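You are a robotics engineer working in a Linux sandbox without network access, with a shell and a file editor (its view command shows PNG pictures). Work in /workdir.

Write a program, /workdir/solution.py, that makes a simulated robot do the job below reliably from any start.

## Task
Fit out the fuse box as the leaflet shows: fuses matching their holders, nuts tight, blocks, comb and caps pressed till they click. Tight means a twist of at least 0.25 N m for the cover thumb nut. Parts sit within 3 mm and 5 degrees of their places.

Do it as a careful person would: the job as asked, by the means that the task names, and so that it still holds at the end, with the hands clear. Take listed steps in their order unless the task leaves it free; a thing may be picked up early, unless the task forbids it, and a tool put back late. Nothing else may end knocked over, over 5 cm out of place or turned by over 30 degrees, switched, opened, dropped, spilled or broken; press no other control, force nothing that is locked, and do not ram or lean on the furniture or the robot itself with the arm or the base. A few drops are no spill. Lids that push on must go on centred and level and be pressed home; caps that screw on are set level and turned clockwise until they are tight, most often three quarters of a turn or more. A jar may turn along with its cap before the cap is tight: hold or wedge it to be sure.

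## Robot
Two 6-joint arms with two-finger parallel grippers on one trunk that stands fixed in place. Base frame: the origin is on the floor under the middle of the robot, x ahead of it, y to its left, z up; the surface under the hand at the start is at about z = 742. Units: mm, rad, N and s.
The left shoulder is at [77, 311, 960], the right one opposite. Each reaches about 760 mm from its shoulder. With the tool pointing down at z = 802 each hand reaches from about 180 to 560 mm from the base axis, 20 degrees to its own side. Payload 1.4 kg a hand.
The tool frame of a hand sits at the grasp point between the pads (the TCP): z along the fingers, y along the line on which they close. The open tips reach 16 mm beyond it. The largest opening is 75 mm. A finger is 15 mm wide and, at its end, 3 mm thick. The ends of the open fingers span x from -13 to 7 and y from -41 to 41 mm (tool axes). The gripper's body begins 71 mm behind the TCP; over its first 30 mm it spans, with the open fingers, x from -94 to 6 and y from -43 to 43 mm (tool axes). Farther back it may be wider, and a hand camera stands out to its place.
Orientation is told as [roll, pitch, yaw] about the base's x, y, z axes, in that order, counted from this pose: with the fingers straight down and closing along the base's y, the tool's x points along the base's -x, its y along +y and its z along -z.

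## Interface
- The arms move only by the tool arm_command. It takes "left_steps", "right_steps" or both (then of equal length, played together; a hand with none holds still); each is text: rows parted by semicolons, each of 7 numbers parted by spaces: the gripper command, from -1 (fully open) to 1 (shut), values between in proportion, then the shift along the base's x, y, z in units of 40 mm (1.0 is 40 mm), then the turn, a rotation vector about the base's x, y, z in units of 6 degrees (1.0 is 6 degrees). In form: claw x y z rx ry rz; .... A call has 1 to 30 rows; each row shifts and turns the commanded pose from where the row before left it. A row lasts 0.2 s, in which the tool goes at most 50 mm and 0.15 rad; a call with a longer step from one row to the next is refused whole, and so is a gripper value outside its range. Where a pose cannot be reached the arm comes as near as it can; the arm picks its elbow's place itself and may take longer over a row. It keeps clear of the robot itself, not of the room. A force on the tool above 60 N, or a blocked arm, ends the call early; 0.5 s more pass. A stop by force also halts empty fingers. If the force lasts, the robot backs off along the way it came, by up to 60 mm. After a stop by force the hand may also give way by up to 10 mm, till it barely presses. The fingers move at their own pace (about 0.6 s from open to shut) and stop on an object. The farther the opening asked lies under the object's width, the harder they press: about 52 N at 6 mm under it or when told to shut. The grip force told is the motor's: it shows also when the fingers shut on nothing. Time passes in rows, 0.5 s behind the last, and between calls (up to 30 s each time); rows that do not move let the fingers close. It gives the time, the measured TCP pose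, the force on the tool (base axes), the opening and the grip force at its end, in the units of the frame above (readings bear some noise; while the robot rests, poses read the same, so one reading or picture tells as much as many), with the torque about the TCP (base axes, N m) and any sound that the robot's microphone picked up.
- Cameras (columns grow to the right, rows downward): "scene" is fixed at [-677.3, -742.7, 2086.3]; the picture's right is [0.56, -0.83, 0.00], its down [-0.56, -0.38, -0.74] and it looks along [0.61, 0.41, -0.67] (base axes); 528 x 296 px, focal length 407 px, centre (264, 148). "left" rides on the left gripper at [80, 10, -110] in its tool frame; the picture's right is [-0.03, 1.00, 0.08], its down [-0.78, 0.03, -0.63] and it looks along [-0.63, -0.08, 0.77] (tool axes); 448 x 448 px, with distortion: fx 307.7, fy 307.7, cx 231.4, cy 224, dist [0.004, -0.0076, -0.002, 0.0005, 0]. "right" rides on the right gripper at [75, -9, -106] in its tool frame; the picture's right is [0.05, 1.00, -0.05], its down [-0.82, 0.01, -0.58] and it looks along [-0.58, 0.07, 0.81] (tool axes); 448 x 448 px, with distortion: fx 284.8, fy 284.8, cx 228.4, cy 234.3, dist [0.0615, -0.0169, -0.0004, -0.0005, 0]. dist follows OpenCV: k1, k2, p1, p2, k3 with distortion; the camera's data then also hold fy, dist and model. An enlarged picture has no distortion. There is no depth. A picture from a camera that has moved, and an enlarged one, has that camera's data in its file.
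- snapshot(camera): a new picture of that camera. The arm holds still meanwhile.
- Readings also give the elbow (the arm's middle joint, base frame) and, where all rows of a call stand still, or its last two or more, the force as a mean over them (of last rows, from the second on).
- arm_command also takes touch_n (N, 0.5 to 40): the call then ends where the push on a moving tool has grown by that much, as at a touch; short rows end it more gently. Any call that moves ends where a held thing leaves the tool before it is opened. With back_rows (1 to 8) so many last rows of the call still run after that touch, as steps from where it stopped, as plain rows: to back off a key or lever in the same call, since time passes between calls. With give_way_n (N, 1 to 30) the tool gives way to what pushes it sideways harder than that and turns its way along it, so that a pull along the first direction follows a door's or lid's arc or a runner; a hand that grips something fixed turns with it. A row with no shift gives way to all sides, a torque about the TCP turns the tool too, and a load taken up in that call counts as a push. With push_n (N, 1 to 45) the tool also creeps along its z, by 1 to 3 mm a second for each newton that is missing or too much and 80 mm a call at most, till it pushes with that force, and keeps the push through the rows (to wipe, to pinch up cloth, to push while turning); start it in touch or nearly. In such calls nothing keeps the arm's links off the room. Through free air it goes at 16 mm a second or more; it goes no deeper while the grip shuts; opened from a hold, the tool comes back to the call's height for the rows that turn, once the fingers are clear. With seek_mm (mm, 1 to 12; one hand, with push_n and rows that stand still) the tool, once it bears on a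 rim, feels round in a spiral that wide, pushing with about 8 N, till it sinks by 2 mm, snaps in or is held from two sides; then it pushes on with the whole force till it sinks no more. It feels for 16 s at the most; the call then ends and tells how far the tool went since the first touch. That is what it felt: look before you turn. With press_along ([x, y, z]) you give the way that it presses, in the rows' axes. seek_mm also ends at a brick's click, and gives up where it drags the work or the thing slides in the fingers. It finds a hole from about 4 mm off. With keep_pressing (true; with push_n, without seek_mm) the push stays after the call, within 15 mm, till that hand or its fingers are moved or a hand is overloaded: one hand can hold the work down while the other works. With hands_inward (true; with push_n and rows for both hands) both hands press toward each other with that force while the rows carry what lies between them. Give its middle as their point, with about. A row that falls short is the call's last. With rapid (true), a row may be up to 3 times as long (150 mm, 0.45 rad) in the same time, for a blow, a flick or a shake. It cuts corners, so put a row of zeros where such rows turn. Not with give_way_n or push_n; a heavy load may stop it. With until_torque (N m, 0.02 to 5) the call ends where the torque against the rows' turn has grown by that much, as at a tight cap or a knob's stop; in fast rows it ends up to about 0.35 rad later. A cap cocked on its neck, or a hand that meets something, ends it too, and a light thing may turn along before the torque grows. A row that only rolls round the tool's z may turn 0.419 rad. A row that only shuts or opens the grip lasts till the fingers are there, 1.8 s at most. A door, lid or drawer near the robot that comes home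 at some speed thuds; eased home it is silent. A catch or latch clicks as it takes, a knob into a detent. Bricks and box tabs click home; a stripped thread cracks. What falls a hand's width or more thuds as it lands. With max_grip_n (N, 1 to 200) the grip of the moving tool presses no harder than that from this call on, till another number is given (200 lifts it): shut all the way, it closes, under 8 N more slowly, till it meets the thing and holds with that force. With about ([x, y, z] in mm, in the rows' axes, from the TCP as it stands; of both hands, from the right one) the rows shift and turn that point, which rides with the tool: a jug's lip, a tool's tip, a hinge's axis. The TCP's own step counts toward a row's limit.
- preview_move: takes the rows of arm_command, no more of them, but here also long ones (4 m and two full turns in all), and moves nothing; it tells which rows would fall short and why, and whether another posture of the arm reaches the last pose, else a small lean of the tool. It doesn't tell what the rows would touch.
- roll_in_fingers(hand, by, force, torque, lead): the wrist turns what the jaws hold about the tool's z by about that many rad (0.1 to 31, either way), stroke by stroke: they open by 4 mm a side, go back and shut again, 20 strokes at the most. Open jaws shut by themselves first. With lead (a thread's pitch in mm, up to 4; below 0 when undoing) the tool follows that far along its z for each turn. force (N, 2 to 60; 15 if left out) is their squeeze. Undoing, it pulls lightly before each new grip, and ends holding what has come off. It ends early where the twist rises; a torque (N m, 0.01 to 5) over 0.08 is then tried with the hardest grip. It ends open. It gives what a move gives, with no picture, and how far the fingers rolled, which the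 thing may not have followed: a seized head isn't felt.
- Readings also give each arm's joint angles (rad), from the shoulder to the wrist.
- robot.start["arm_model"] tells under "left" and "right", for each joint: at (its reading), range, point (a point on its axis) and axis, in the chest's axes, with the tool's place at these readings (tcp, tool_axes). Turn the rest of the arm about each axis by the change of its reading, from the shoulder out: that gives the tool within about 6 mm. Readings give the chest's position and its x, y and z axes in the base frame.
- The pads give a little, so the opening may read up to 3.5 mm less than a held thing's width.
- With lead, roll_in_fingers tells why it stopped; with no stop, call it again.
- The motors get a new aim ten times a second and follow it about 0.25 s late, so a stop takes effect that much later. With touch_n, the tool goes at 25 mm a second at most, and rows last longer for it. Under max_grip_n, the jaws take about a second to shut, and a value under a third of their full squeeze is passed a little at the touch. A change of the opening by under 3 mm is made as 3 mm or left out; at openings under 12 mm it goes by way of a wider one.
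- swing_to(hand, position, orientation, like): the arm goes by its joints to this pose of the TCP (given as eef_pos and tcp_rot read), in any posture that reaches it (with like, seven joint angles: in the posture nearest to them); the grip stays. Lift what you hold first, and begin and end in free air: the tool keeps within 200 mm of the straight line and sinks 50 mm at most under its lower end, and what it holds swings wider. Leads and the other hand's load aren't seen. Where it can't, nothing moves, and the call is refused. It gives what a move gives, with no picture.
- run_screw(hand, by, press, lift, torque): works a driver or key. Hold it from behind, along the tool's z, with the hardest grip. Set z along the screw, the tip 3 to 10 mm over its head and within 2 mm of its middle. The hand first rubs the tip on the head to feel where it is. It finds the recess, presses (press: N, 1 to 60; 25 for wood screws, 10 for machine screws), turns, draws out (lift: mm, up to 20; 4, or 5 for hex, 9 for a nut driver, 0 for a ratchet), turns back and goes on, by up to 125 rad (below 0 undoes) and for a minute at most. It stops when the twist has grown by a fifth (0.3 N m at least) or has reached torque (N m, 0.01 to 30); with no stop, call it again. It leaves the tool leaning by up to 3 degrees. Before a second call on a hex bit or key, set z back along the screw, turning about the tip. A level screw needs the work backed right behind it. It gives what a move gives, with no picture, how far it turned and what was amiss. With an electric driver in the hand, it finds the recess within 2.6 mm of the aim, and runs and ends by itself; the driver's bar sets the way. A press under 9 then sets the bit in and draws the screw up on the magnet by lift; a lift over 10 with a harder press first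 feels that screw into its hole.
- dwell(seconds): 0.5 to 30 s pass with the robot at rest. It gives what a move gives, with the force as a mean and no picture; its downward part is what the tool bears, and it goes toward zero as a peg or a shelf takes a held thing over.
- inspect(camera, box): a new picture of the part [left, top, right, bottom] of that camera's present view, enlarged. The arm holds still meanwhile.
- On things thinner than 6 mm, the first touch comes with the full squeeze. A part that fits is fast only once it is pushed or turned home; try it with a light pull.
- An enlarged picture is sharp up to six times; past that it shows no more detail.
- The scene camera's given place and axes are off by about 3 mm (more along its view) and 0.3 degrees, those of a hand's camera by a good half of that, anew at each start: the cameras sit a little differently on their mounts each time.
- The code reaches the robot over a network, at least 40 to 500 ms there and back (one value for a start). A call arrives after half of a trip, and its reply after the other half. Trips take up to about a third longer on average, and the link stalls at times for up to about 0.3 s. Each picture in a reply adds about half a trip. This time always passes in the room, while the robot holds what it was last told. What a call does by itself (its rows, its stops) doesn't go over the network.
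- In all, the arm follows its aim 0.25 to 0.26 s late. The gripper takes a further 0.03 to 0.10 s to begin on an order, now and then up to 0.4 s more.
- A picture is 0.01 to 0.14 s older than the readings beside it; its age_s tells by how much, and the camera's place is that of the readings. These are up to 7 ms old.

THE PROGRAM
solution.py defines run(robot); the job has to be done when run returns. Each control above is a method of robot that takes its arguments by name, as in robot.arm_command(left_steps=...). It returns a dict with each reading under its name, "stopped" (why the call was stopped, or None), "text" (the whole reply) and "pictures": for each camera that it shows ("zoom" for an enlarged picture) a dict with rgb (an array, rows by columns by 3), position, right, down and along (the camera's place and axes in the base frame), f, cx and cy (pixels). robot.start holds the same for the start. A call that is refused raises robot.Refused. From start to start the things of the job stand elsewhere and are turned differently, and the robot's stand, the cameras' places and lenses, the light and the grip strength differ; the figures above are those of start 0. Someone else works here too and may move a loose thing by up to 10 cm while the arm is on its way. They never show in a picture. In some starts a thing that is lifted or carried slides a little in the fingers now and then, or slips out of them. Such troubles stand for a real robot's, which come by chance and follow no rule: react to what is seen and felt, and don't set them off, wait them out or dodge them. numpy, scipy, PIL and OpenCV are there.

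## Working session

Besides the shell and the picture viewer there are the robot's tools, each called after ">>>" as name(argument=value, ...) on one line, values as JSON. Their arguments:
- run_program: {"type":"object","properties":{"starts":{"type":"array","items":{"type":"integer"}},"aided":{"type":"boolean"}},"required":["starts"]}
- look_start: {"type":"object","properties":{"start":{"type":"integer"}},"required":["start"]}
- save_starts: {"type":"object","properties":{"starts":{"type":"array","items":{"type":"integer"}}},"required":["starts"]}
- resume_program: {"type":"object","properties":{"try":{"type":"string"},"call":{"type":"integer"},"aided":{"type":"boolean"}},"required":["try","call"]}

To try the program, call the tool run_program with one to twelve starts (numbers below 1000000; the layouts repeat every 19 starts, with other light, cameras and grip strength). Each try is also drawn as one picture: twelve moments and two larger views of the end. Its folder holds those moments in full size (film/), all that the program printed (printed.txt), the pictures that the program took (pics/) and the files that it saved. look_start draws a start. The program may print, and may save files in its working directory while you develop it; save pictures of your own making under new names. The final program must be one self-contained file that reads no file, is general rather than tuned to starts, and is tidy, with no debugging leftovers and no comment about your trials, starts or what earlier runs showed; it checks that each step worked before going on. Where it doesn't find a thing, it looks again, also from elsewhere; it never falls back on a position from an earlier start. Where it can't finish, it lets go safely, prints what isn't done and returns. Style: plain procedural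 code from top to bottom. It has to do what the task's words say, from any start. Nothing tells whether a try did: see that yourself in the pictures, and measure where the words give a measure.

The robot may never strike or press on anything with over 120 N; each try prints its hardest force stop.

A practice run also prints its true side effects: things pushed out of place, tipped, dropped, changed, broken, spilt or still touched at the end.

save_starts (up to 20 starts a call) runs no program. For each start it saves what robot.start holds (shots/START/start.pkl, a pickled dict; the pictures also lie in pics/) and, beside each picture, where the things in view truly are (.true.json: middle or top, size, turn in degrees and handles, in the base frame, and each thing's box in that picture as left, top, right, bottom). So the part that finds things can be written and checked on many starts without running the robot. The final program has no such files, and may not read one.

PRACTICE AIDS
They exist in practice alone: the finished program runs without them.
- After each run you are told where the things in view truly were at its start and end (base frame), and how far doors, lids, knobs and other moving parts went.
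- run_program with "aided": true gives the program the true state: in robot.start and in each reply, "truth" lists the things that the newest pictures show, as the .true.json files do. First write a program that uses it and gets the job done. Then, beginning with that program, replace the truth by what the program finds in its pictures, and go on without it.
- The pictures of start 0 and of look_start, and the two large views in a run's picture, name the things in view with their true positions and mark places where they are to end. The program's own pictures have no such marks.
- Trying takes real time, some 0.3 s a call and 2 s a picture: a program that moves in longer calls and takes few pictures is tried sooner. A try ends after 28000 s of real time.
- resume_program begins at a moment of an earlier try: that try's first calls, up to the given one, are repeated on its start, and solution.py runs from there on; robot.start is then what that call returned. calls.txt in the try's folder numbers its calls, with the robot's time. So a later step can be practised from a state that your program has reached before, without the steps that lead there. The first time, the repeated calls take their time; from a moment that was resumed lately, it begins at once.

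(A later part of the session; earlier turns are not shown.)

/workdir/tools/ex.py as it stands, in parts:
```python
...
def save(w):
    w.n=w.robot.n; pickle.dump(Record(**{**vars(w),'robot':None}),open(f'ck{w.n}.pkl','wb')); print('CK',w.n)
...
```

View /workdir/runs/058_start472/film.png

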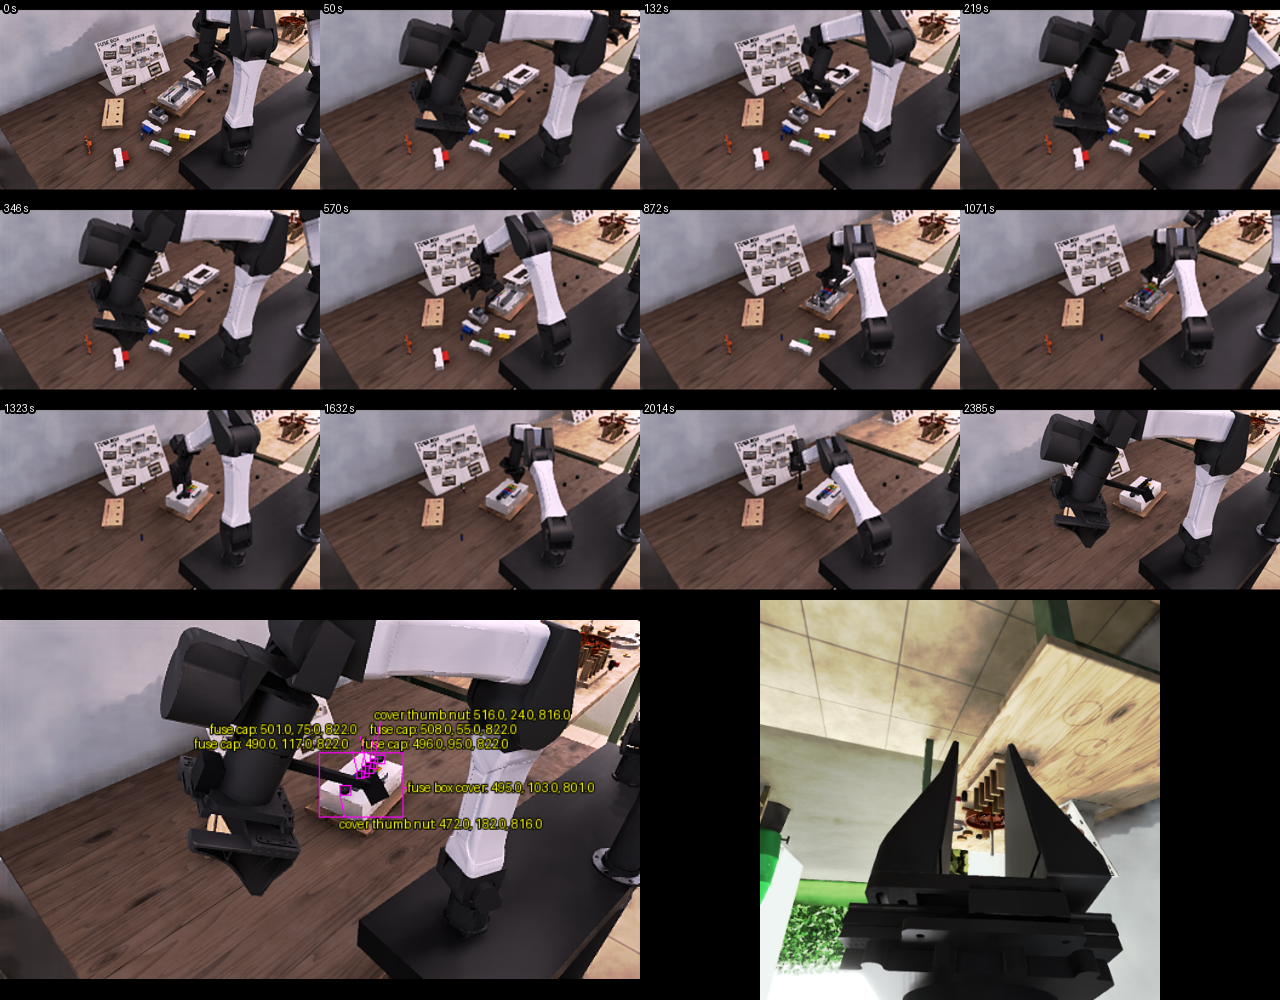

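View /workdir/runs/058_start474/film.png

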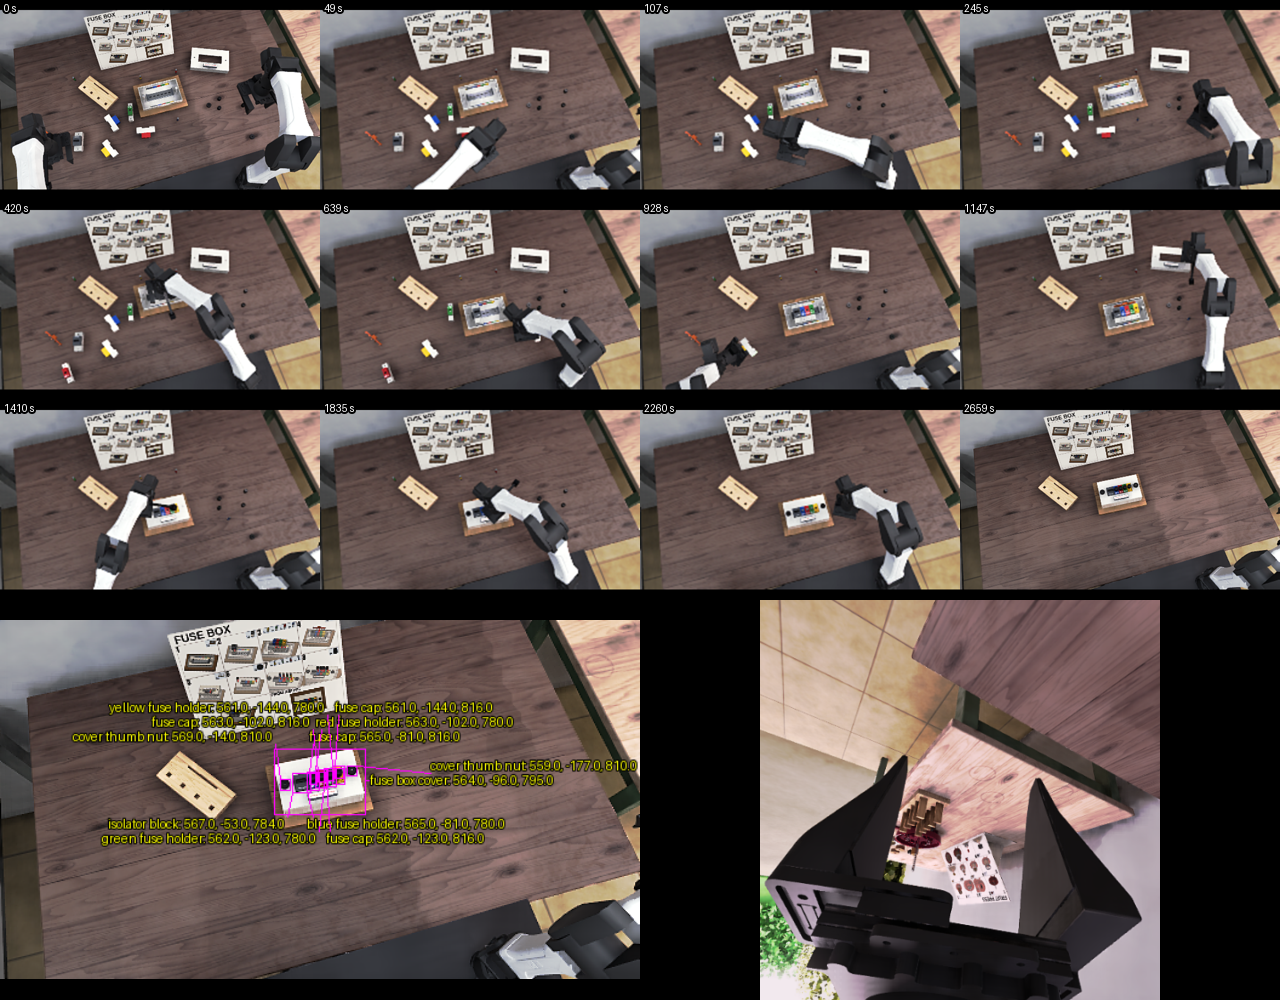

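View /workdir/runs/058_start477/film.png

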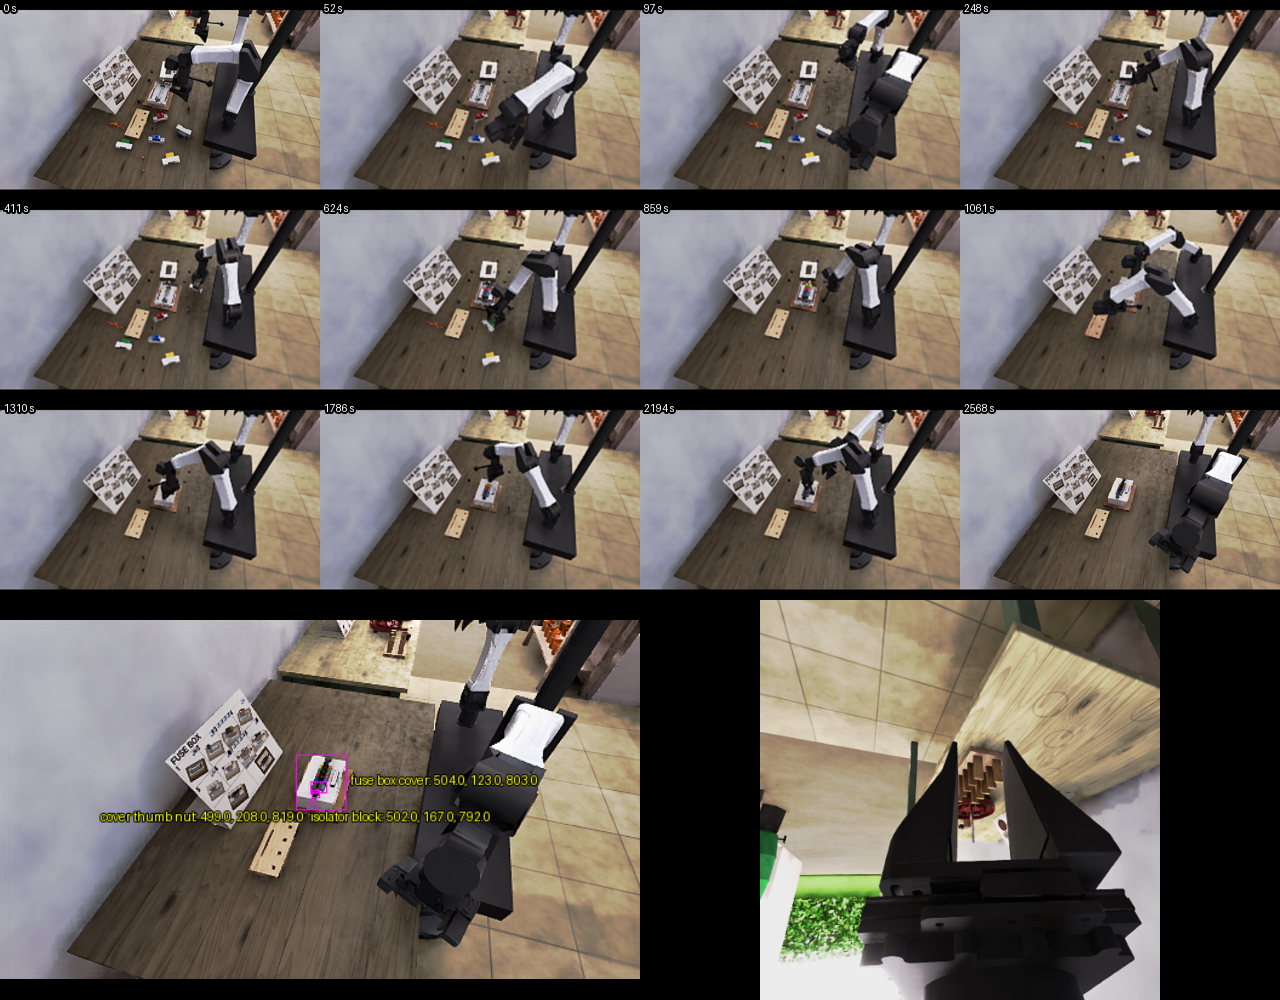

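```bash
cd /workdir; ls runs/058_start474 runs/058_start474/film; grep -n -i "force\|limit" runs/058_start474/calls.txt | head
```

```text
runs/058_start474:
calls.txt
film
film.png
pics
printed.txt
solution.py

runs/058_start474/film:
00_0s.png
01_49s.png
02_107s.png
03_245s.png
04_420s.png
05_639s.png
06_928s.png
07_1147s.png
08_1410s.png
09_1835s.png
10_2260s.png
11_2659s.png
```

View /workdir/runs/058_start473/film.png

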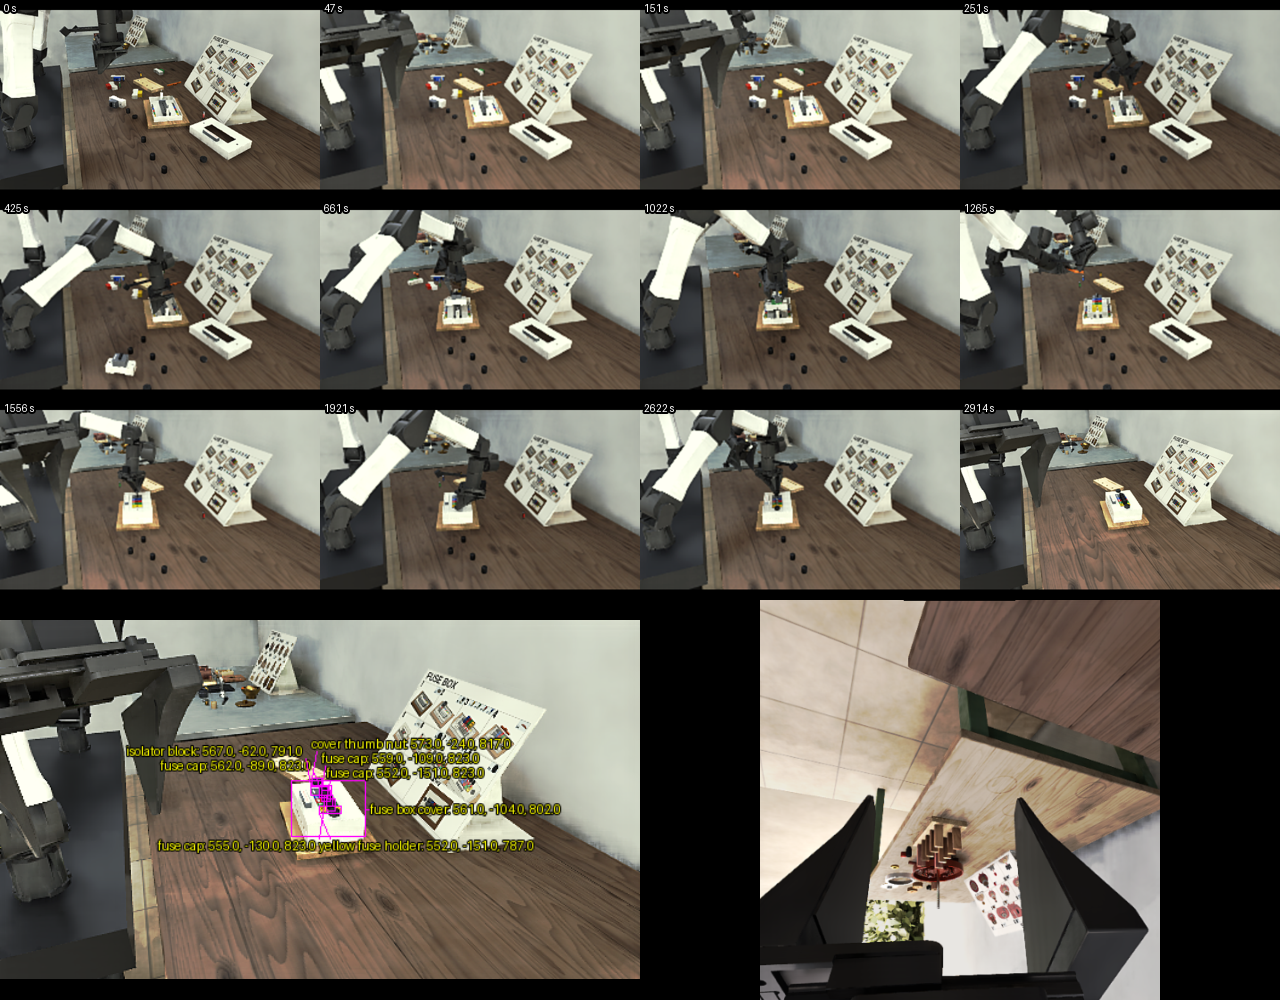

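View /workdir/runs/058_start475/film.png

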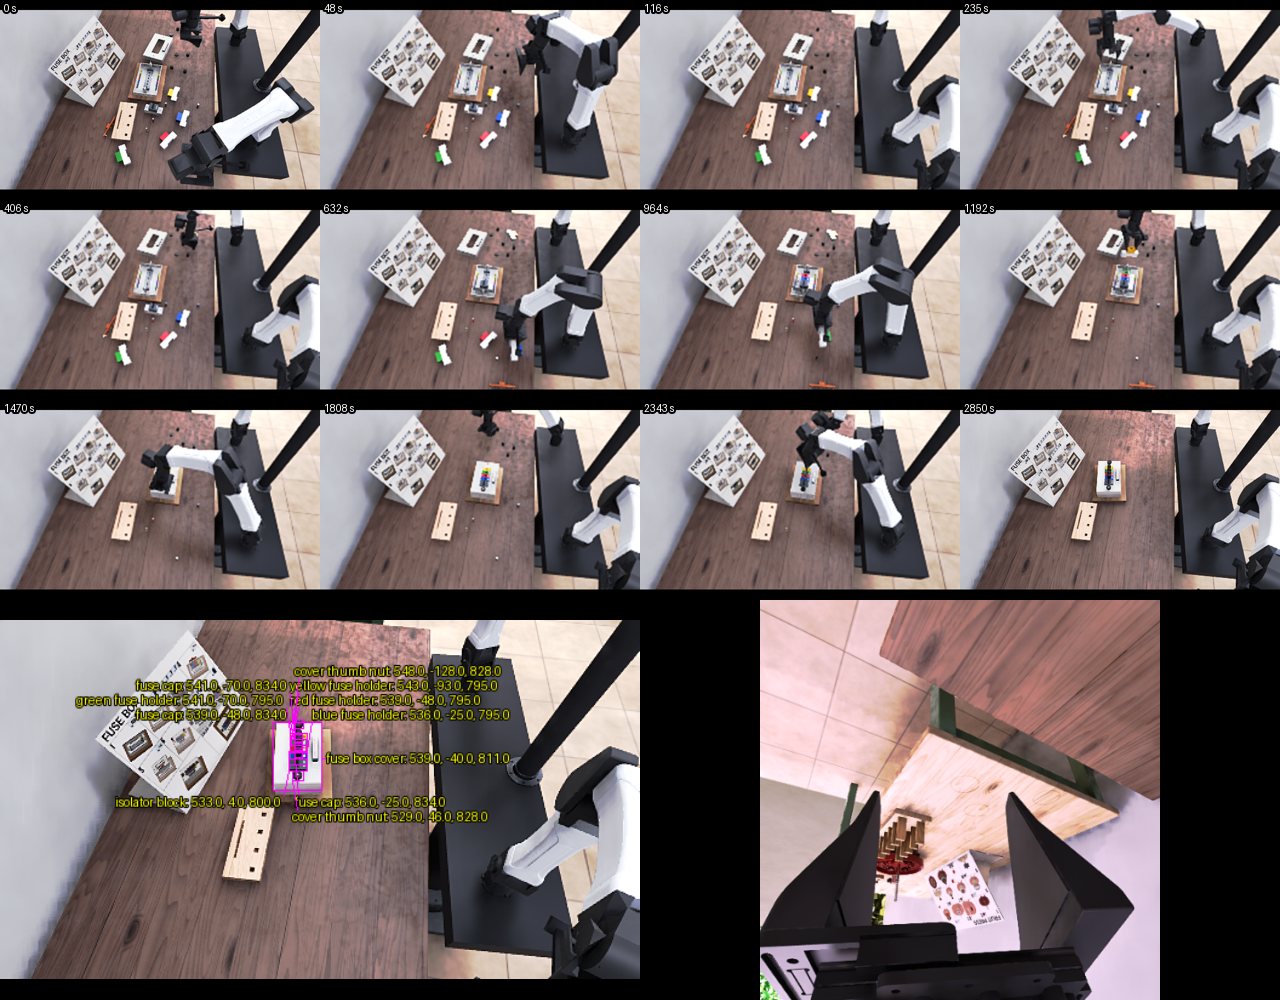

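View /workdir/runs/058_start476/film.png

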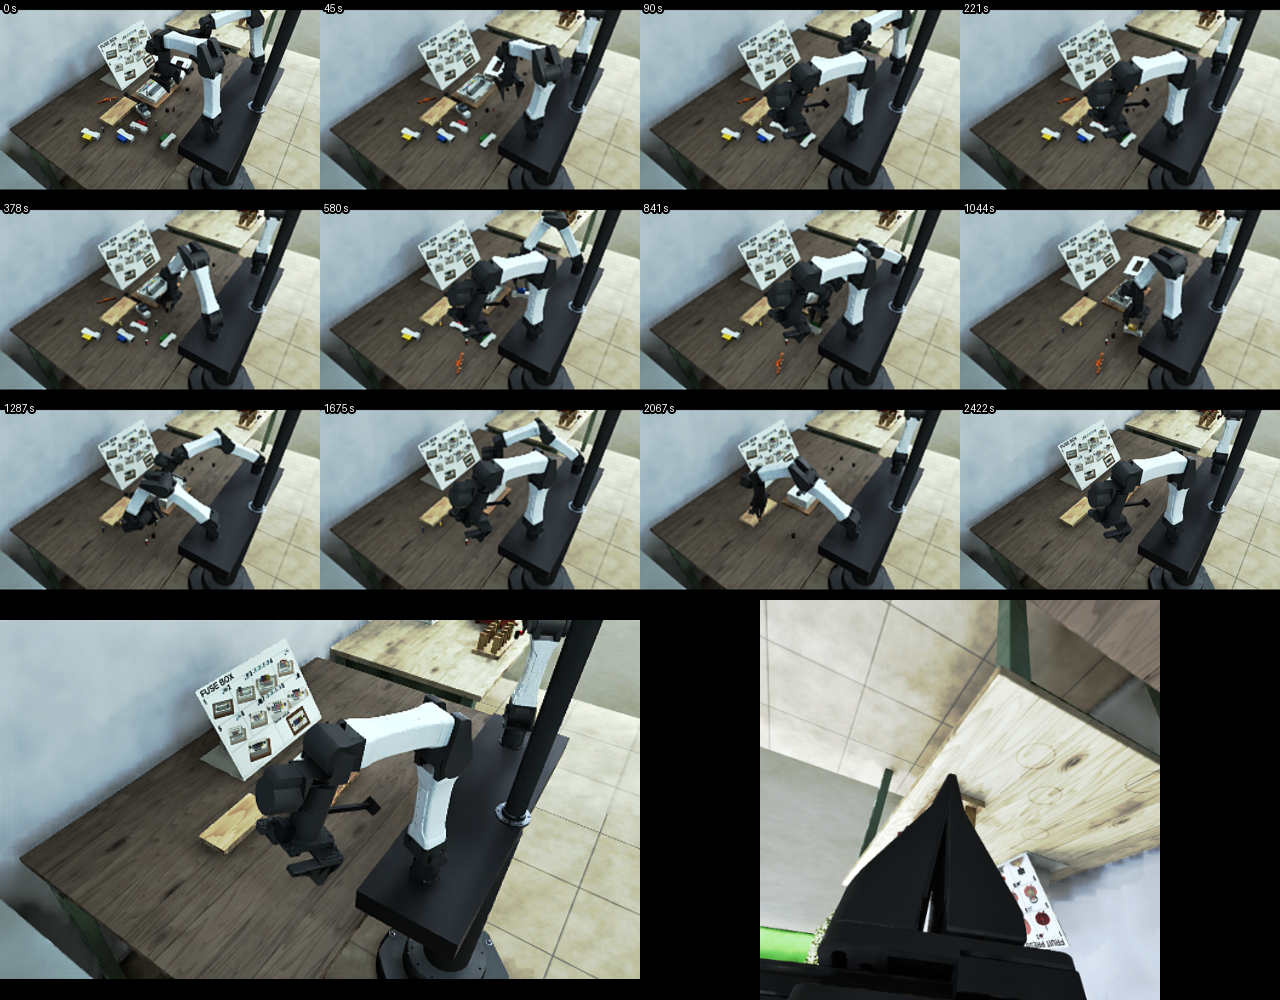

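View /workdir/runs/058_start478/film.png

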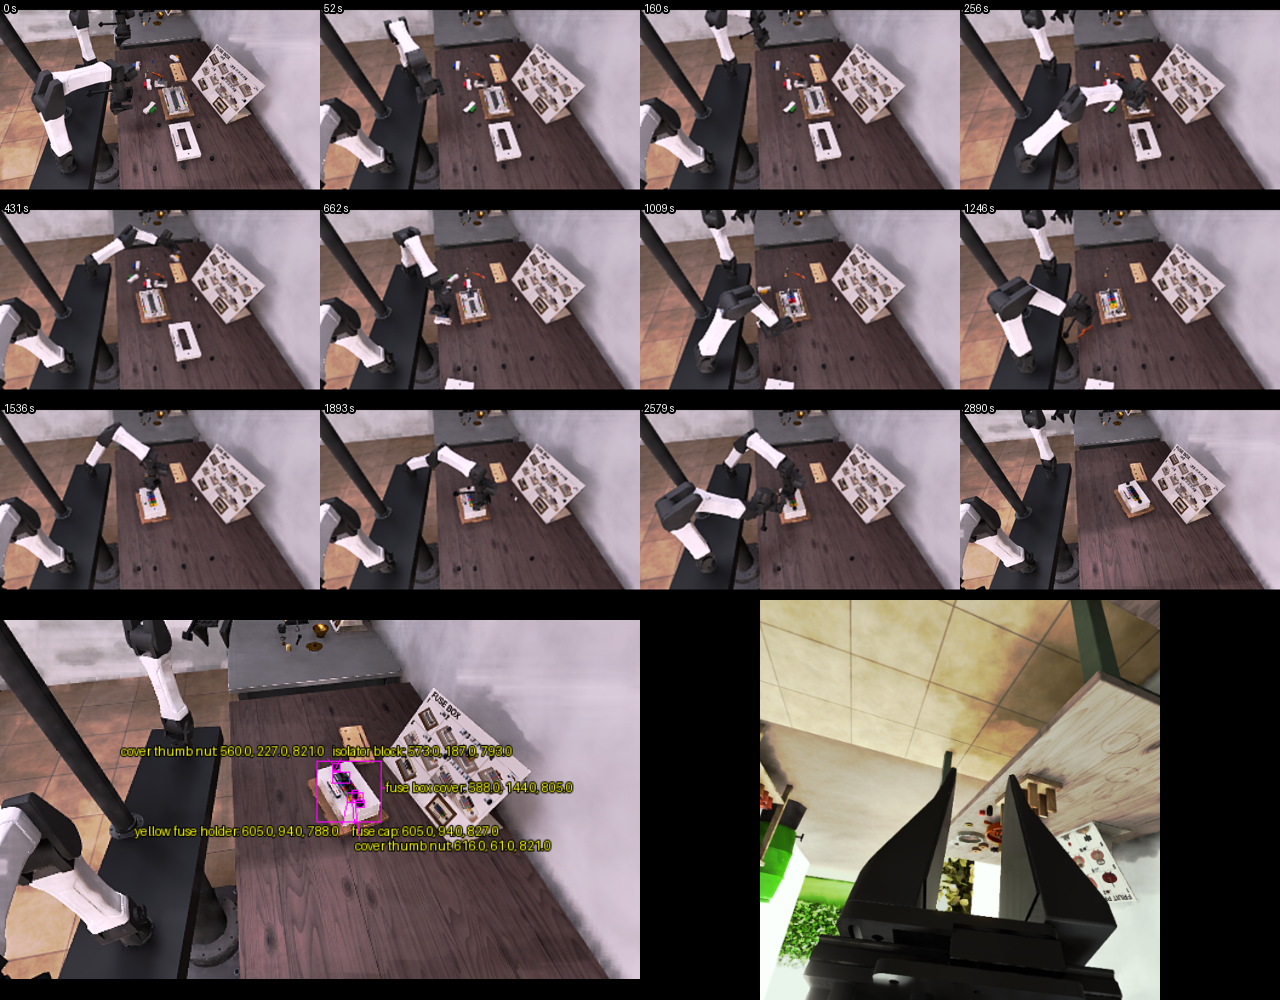

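```bash
cd /workdir && cmp solution.py runs/058_start478/solution.py && echo "solution.py is the tested file"; grep -n "open(\|pickle\|truth\|imwrite\|\.save(\|np\.load\|# dev\|log(" solution.py | head; echo ---; grep -n "^import\|^from" solution.py; echo ---; grep -n -i "start [0-9]\|run [0-9]\|trial\|earlier run\|layout\|debug\|TODO" solution.py | head; echo ---; grep -n "print(" solution.py; echo ---; sed -n '/^def run(/,$p' solution.py
```

```text
solution.py is the tested file
---
8:import functools
9:import itertools
10:import math
11:from contextlib import suppress
12:from types import SimpleNamespace as Record
14:import cv2
15:import numpy as np
16:from scipy import ndimage
17:from scipy.spatial import ConvexHull, cKDTree
18:from scipy.spatial.transform import Rotation
---
---
2080:            print(f"Tight after {nut.turns:.1f} turns, at {max(twists):.2f} N m.")
2269:    print(f"The box could not be slid the last {abs(way):.0f} mm.")
2338:            print("Trying again:", trouble)
2346:        print("Fitted:", name_of(thing))
2356:            print("Looking again:", trouble)
2359:        print("The fuse box is fitted out.")
2361:        print("Stopped:", trouble)
2362:        print("Not fitted:", ", ".join(name_of(t) for t in world.things if t.kind in STRAIGHT and t.seat is None) or "nothing")
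---
def run(robot):
    world = new_world(robot)
    try:
        try:
            survey(world, 0)
        except Trouble as trouble:
            print("Looking again:", trouble)
            survey(world, 1)
        do_job(world)
        print("The fuse box is fitted out.")
    except (Trouble, ValueError, robot.Refused) as trouble:
        print("Stopped:", trouble)
        print("Not fitted:", ", ".join(name_of(t) for t in world.things if t.kind in STRAIGHT and t.seat is None) or "nothing")
    clear_hands(world)
```

```bash
cd /workdir && ls runs/058_start476/pics | grep -v json | tail -12; python3 - <<'E'
import glob,os
from PIL import Image
fs=[f for f in glob.glob('runs/058_start476/pics/*') if not f.endswith('.json')]
fs.sort(key=lambda f:int(os.path.basename(f).split('_')[0]))
fs=fs[-12:]
print(fs)
W=Image.new('RGB',(1600,1200))
for i,f in enumerate(fs):
    im=Image.open(f).convert('RGB'); im.thumbnail((400,400)); W.paste(im,(i%4*400,i//4*400))
W.save('v/end476.png')
E
```

```text
948_zoom.png
949_zoom.png
950_zoom.png
951_zoom.png
957_zoom.png
958_zoom.png
959_zoom.png
960_zoom.png
978_zoom.png
979_zoom.png
984_zoom.png
985_zoom.png
['runs/058_start476/pics/1611_zoom.png', 'runs/058_start476/pics/1614_zoom.png', 'runs/058_start476/pics/1615_zoom.png', 'runs/058_start476/pics/1618_zoom.png', 'runs/058_start476/pics/1619_zoom.png', 'runs/058_start476/pics/1620_zoom.png', 'runs/058_start476/pics/1621_zoom.png', 'runs/058_start476/pics/1626_zoom.png', 'runs/058_start476/pics/1627_zoom.png', 'runs/058_start476/pics/1628_zoom.png', 'runs/058_start476/pics/1629_zoom.png', 'runs/058_start476/pics/1675_zoom.png']
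```

```bash
cd /workdir && for d in runs/057_start* runs/058_start*; do echo "== $d: $(grep -c '^Fitted' $d/printed.txt) fitted; $(tail -1 $d/printed.txt)"; grep -v '^Fitted\|fitted out' $d/printed.txt | cut -c1-120; done
```

```text
== runs/057_start460: 17 fitted; The fuse box is fitted out.
Tight after 6.9 turns, at 0.44 N m.
Trying again: stopped in row 5 (right hand): the held thing left the tool; the commanded pose is now the measured one
Trying again: the nut does not get tight
Tight after 1.2 turns, at 0.50 N m.
== runs/057_start461: 17 fitted; The fuse box is fitted out.
Tight after 6.9 turns, at 0.54 N m.
Tight after 6.8 turns, at 0.49 N m.
== runs/057_start462: 17 fitted; The fuse box is fitted out.
Tight after 5.4 turns, at 0.48 N m.
Tight after 5.5 turns, at 0.48 N m.
== runs/057_start463: 17 fitted; The fuse box is fitted out.
Trying again: the fingers closed to 0.0 mm, not on the comb
Tight after 5.8 turns, at 0.50 N m.
Tight after 6.0 turns, at 0.53 N m.
== runs/057_start464: 17 fitted; The fuse box is fitted out.
Trying again: the arm did not get there
Tight after 7.6 turns, at 0.52 N m.
Tight after 7.7 turns, at 0.55 N m.
== runs/057_start465: 17 fitted; The fuse box is fitted out.
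Tight after 7.5 turns, at 0.58 N m.
Tight after 7.5 turns, at 0.53 N m.
Trying again: the arm did not get there
== runs/057_start466: 17 fitted; The fuse box is fitted out.
Trying again: stopped in row 9 (right hand): the force on the tool passed its limit at 87 N (the readings are from after
Trying again: stopped in row 7 (right hand): the held thing left the tool; the commanded pose is now the measured one
Tight after 6.6 turns, at 0.45 N m.
Tight after 7.4 turns, at 0.45 N m.
== runs/057_start467: 17 fitted; The fuse box is fitted out.
Tight after 5.5 turns, at 0.50 N m.
Tight after 5.5 turns, at 0.48 N m.
== runs/057_start468: 17 fitted; The fuse box is fitted out.
Tight after 6.2 turns, at 0.51 N m.
Tight after 6.2 turns, at 0.50 N m.
== runs/057_start469: 17 fitted; The fuse box is fitted out.
Trying again: the fingers closed to 0.0 mm, not on the comb
Tight after 6.4 turns, at 0.53 N m.
Tight after 6.4 turns, at 0.48 N m.
== runs/057_start470: 17 fitted; The fuse box is fitted out.
Tight after 7.1 turns, at 0.47 N m.
Tight after 6.9 turns, at 0.48 N m.
== runs/057_start471: 17 fitted; The fuse box is fitted out.
Tight after 7.4 turns, at 0.47 N m.
Tight after 7.5 turns, at 0.47 N m.
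== runs/058_start472: 17 fitted; The fuse box is fitted out.
Tight after 5.4 turns, at 0.47 N m.
Tight after 5.4 turns, at 0.51 N m.
== runs/058_start473: 17 fitted; The fuse box is fitted out.
Tight after 7.6 turns, at 0.48 N m.
Trying again: the arm did not get there
Tight after 7.7 turns, at 0.53 N m.
== runs/058_start474: 17 fitted; The fuse box is fitted out.
Trying again: stopped in row 3 (left hand): the force on the tool passed its limit at 60 N (the readings are from after 
Tight after 5.8 turns, at 0.55 N m.
Tight after 5.9 turns, at 0.63 N m.
== runs/058_start475: 17 fitted; The fuse box is fitted out.
Tight after 7.6 turns, at 0.49 N m.
Tight after 7.5 turns, at 0.48 N m.
== runs/058_start476: 17 fitted; The fuse box is fitted out.
Trying again: stopped in row 4 (left hand): the held thing left the tool; the commanded pose is now the measured one
Tight after 6.0 turns, at 0.51 N m.
Trying again: the arm did not get there
Tight after 5.9 turns, at 0.53 N m.
== runs/058_start477: 17 fitted; The fuse box is fitted out.
Trying again: stopped in row 3 (left hand): the held thing left the tool; the commanded pose is now the measured one
Trying again: stopped in row 3 (right hand): the held thing left the tool; the commanded pose is now the measured one
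Trying again: the arm did not get there
Tight after 7.6 turns, at 0.50 N m.
Tight after 7.5 turns, at 0.54 N m.
== runs/058_start478: 17 fitted; The fuse box is fitted out.
Trying again: stopped in row 3 (left hand): the held thing left the tool; the commanded pose is now the measured one
Tight after 5.8 turns, at 0.57 N m.
Tight after 6.1 turns, at 0.47 N m.
```

View /workdir/v/end476.png

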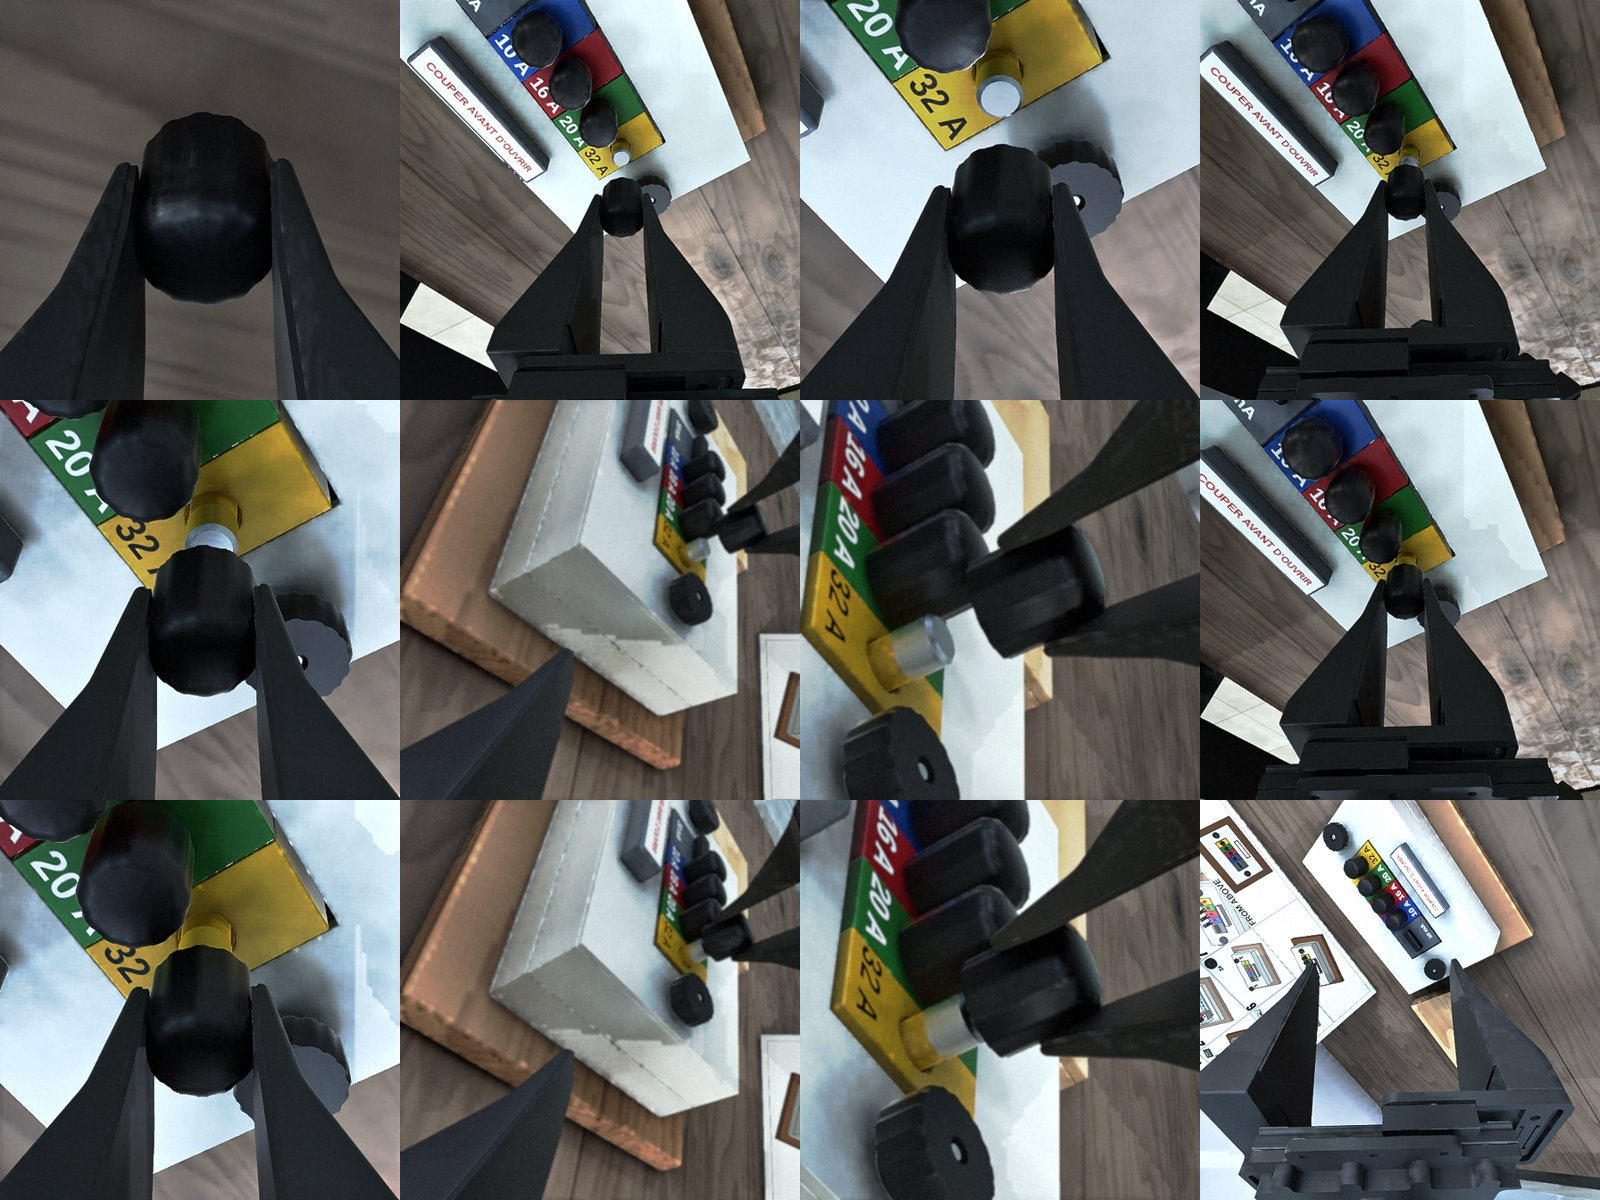

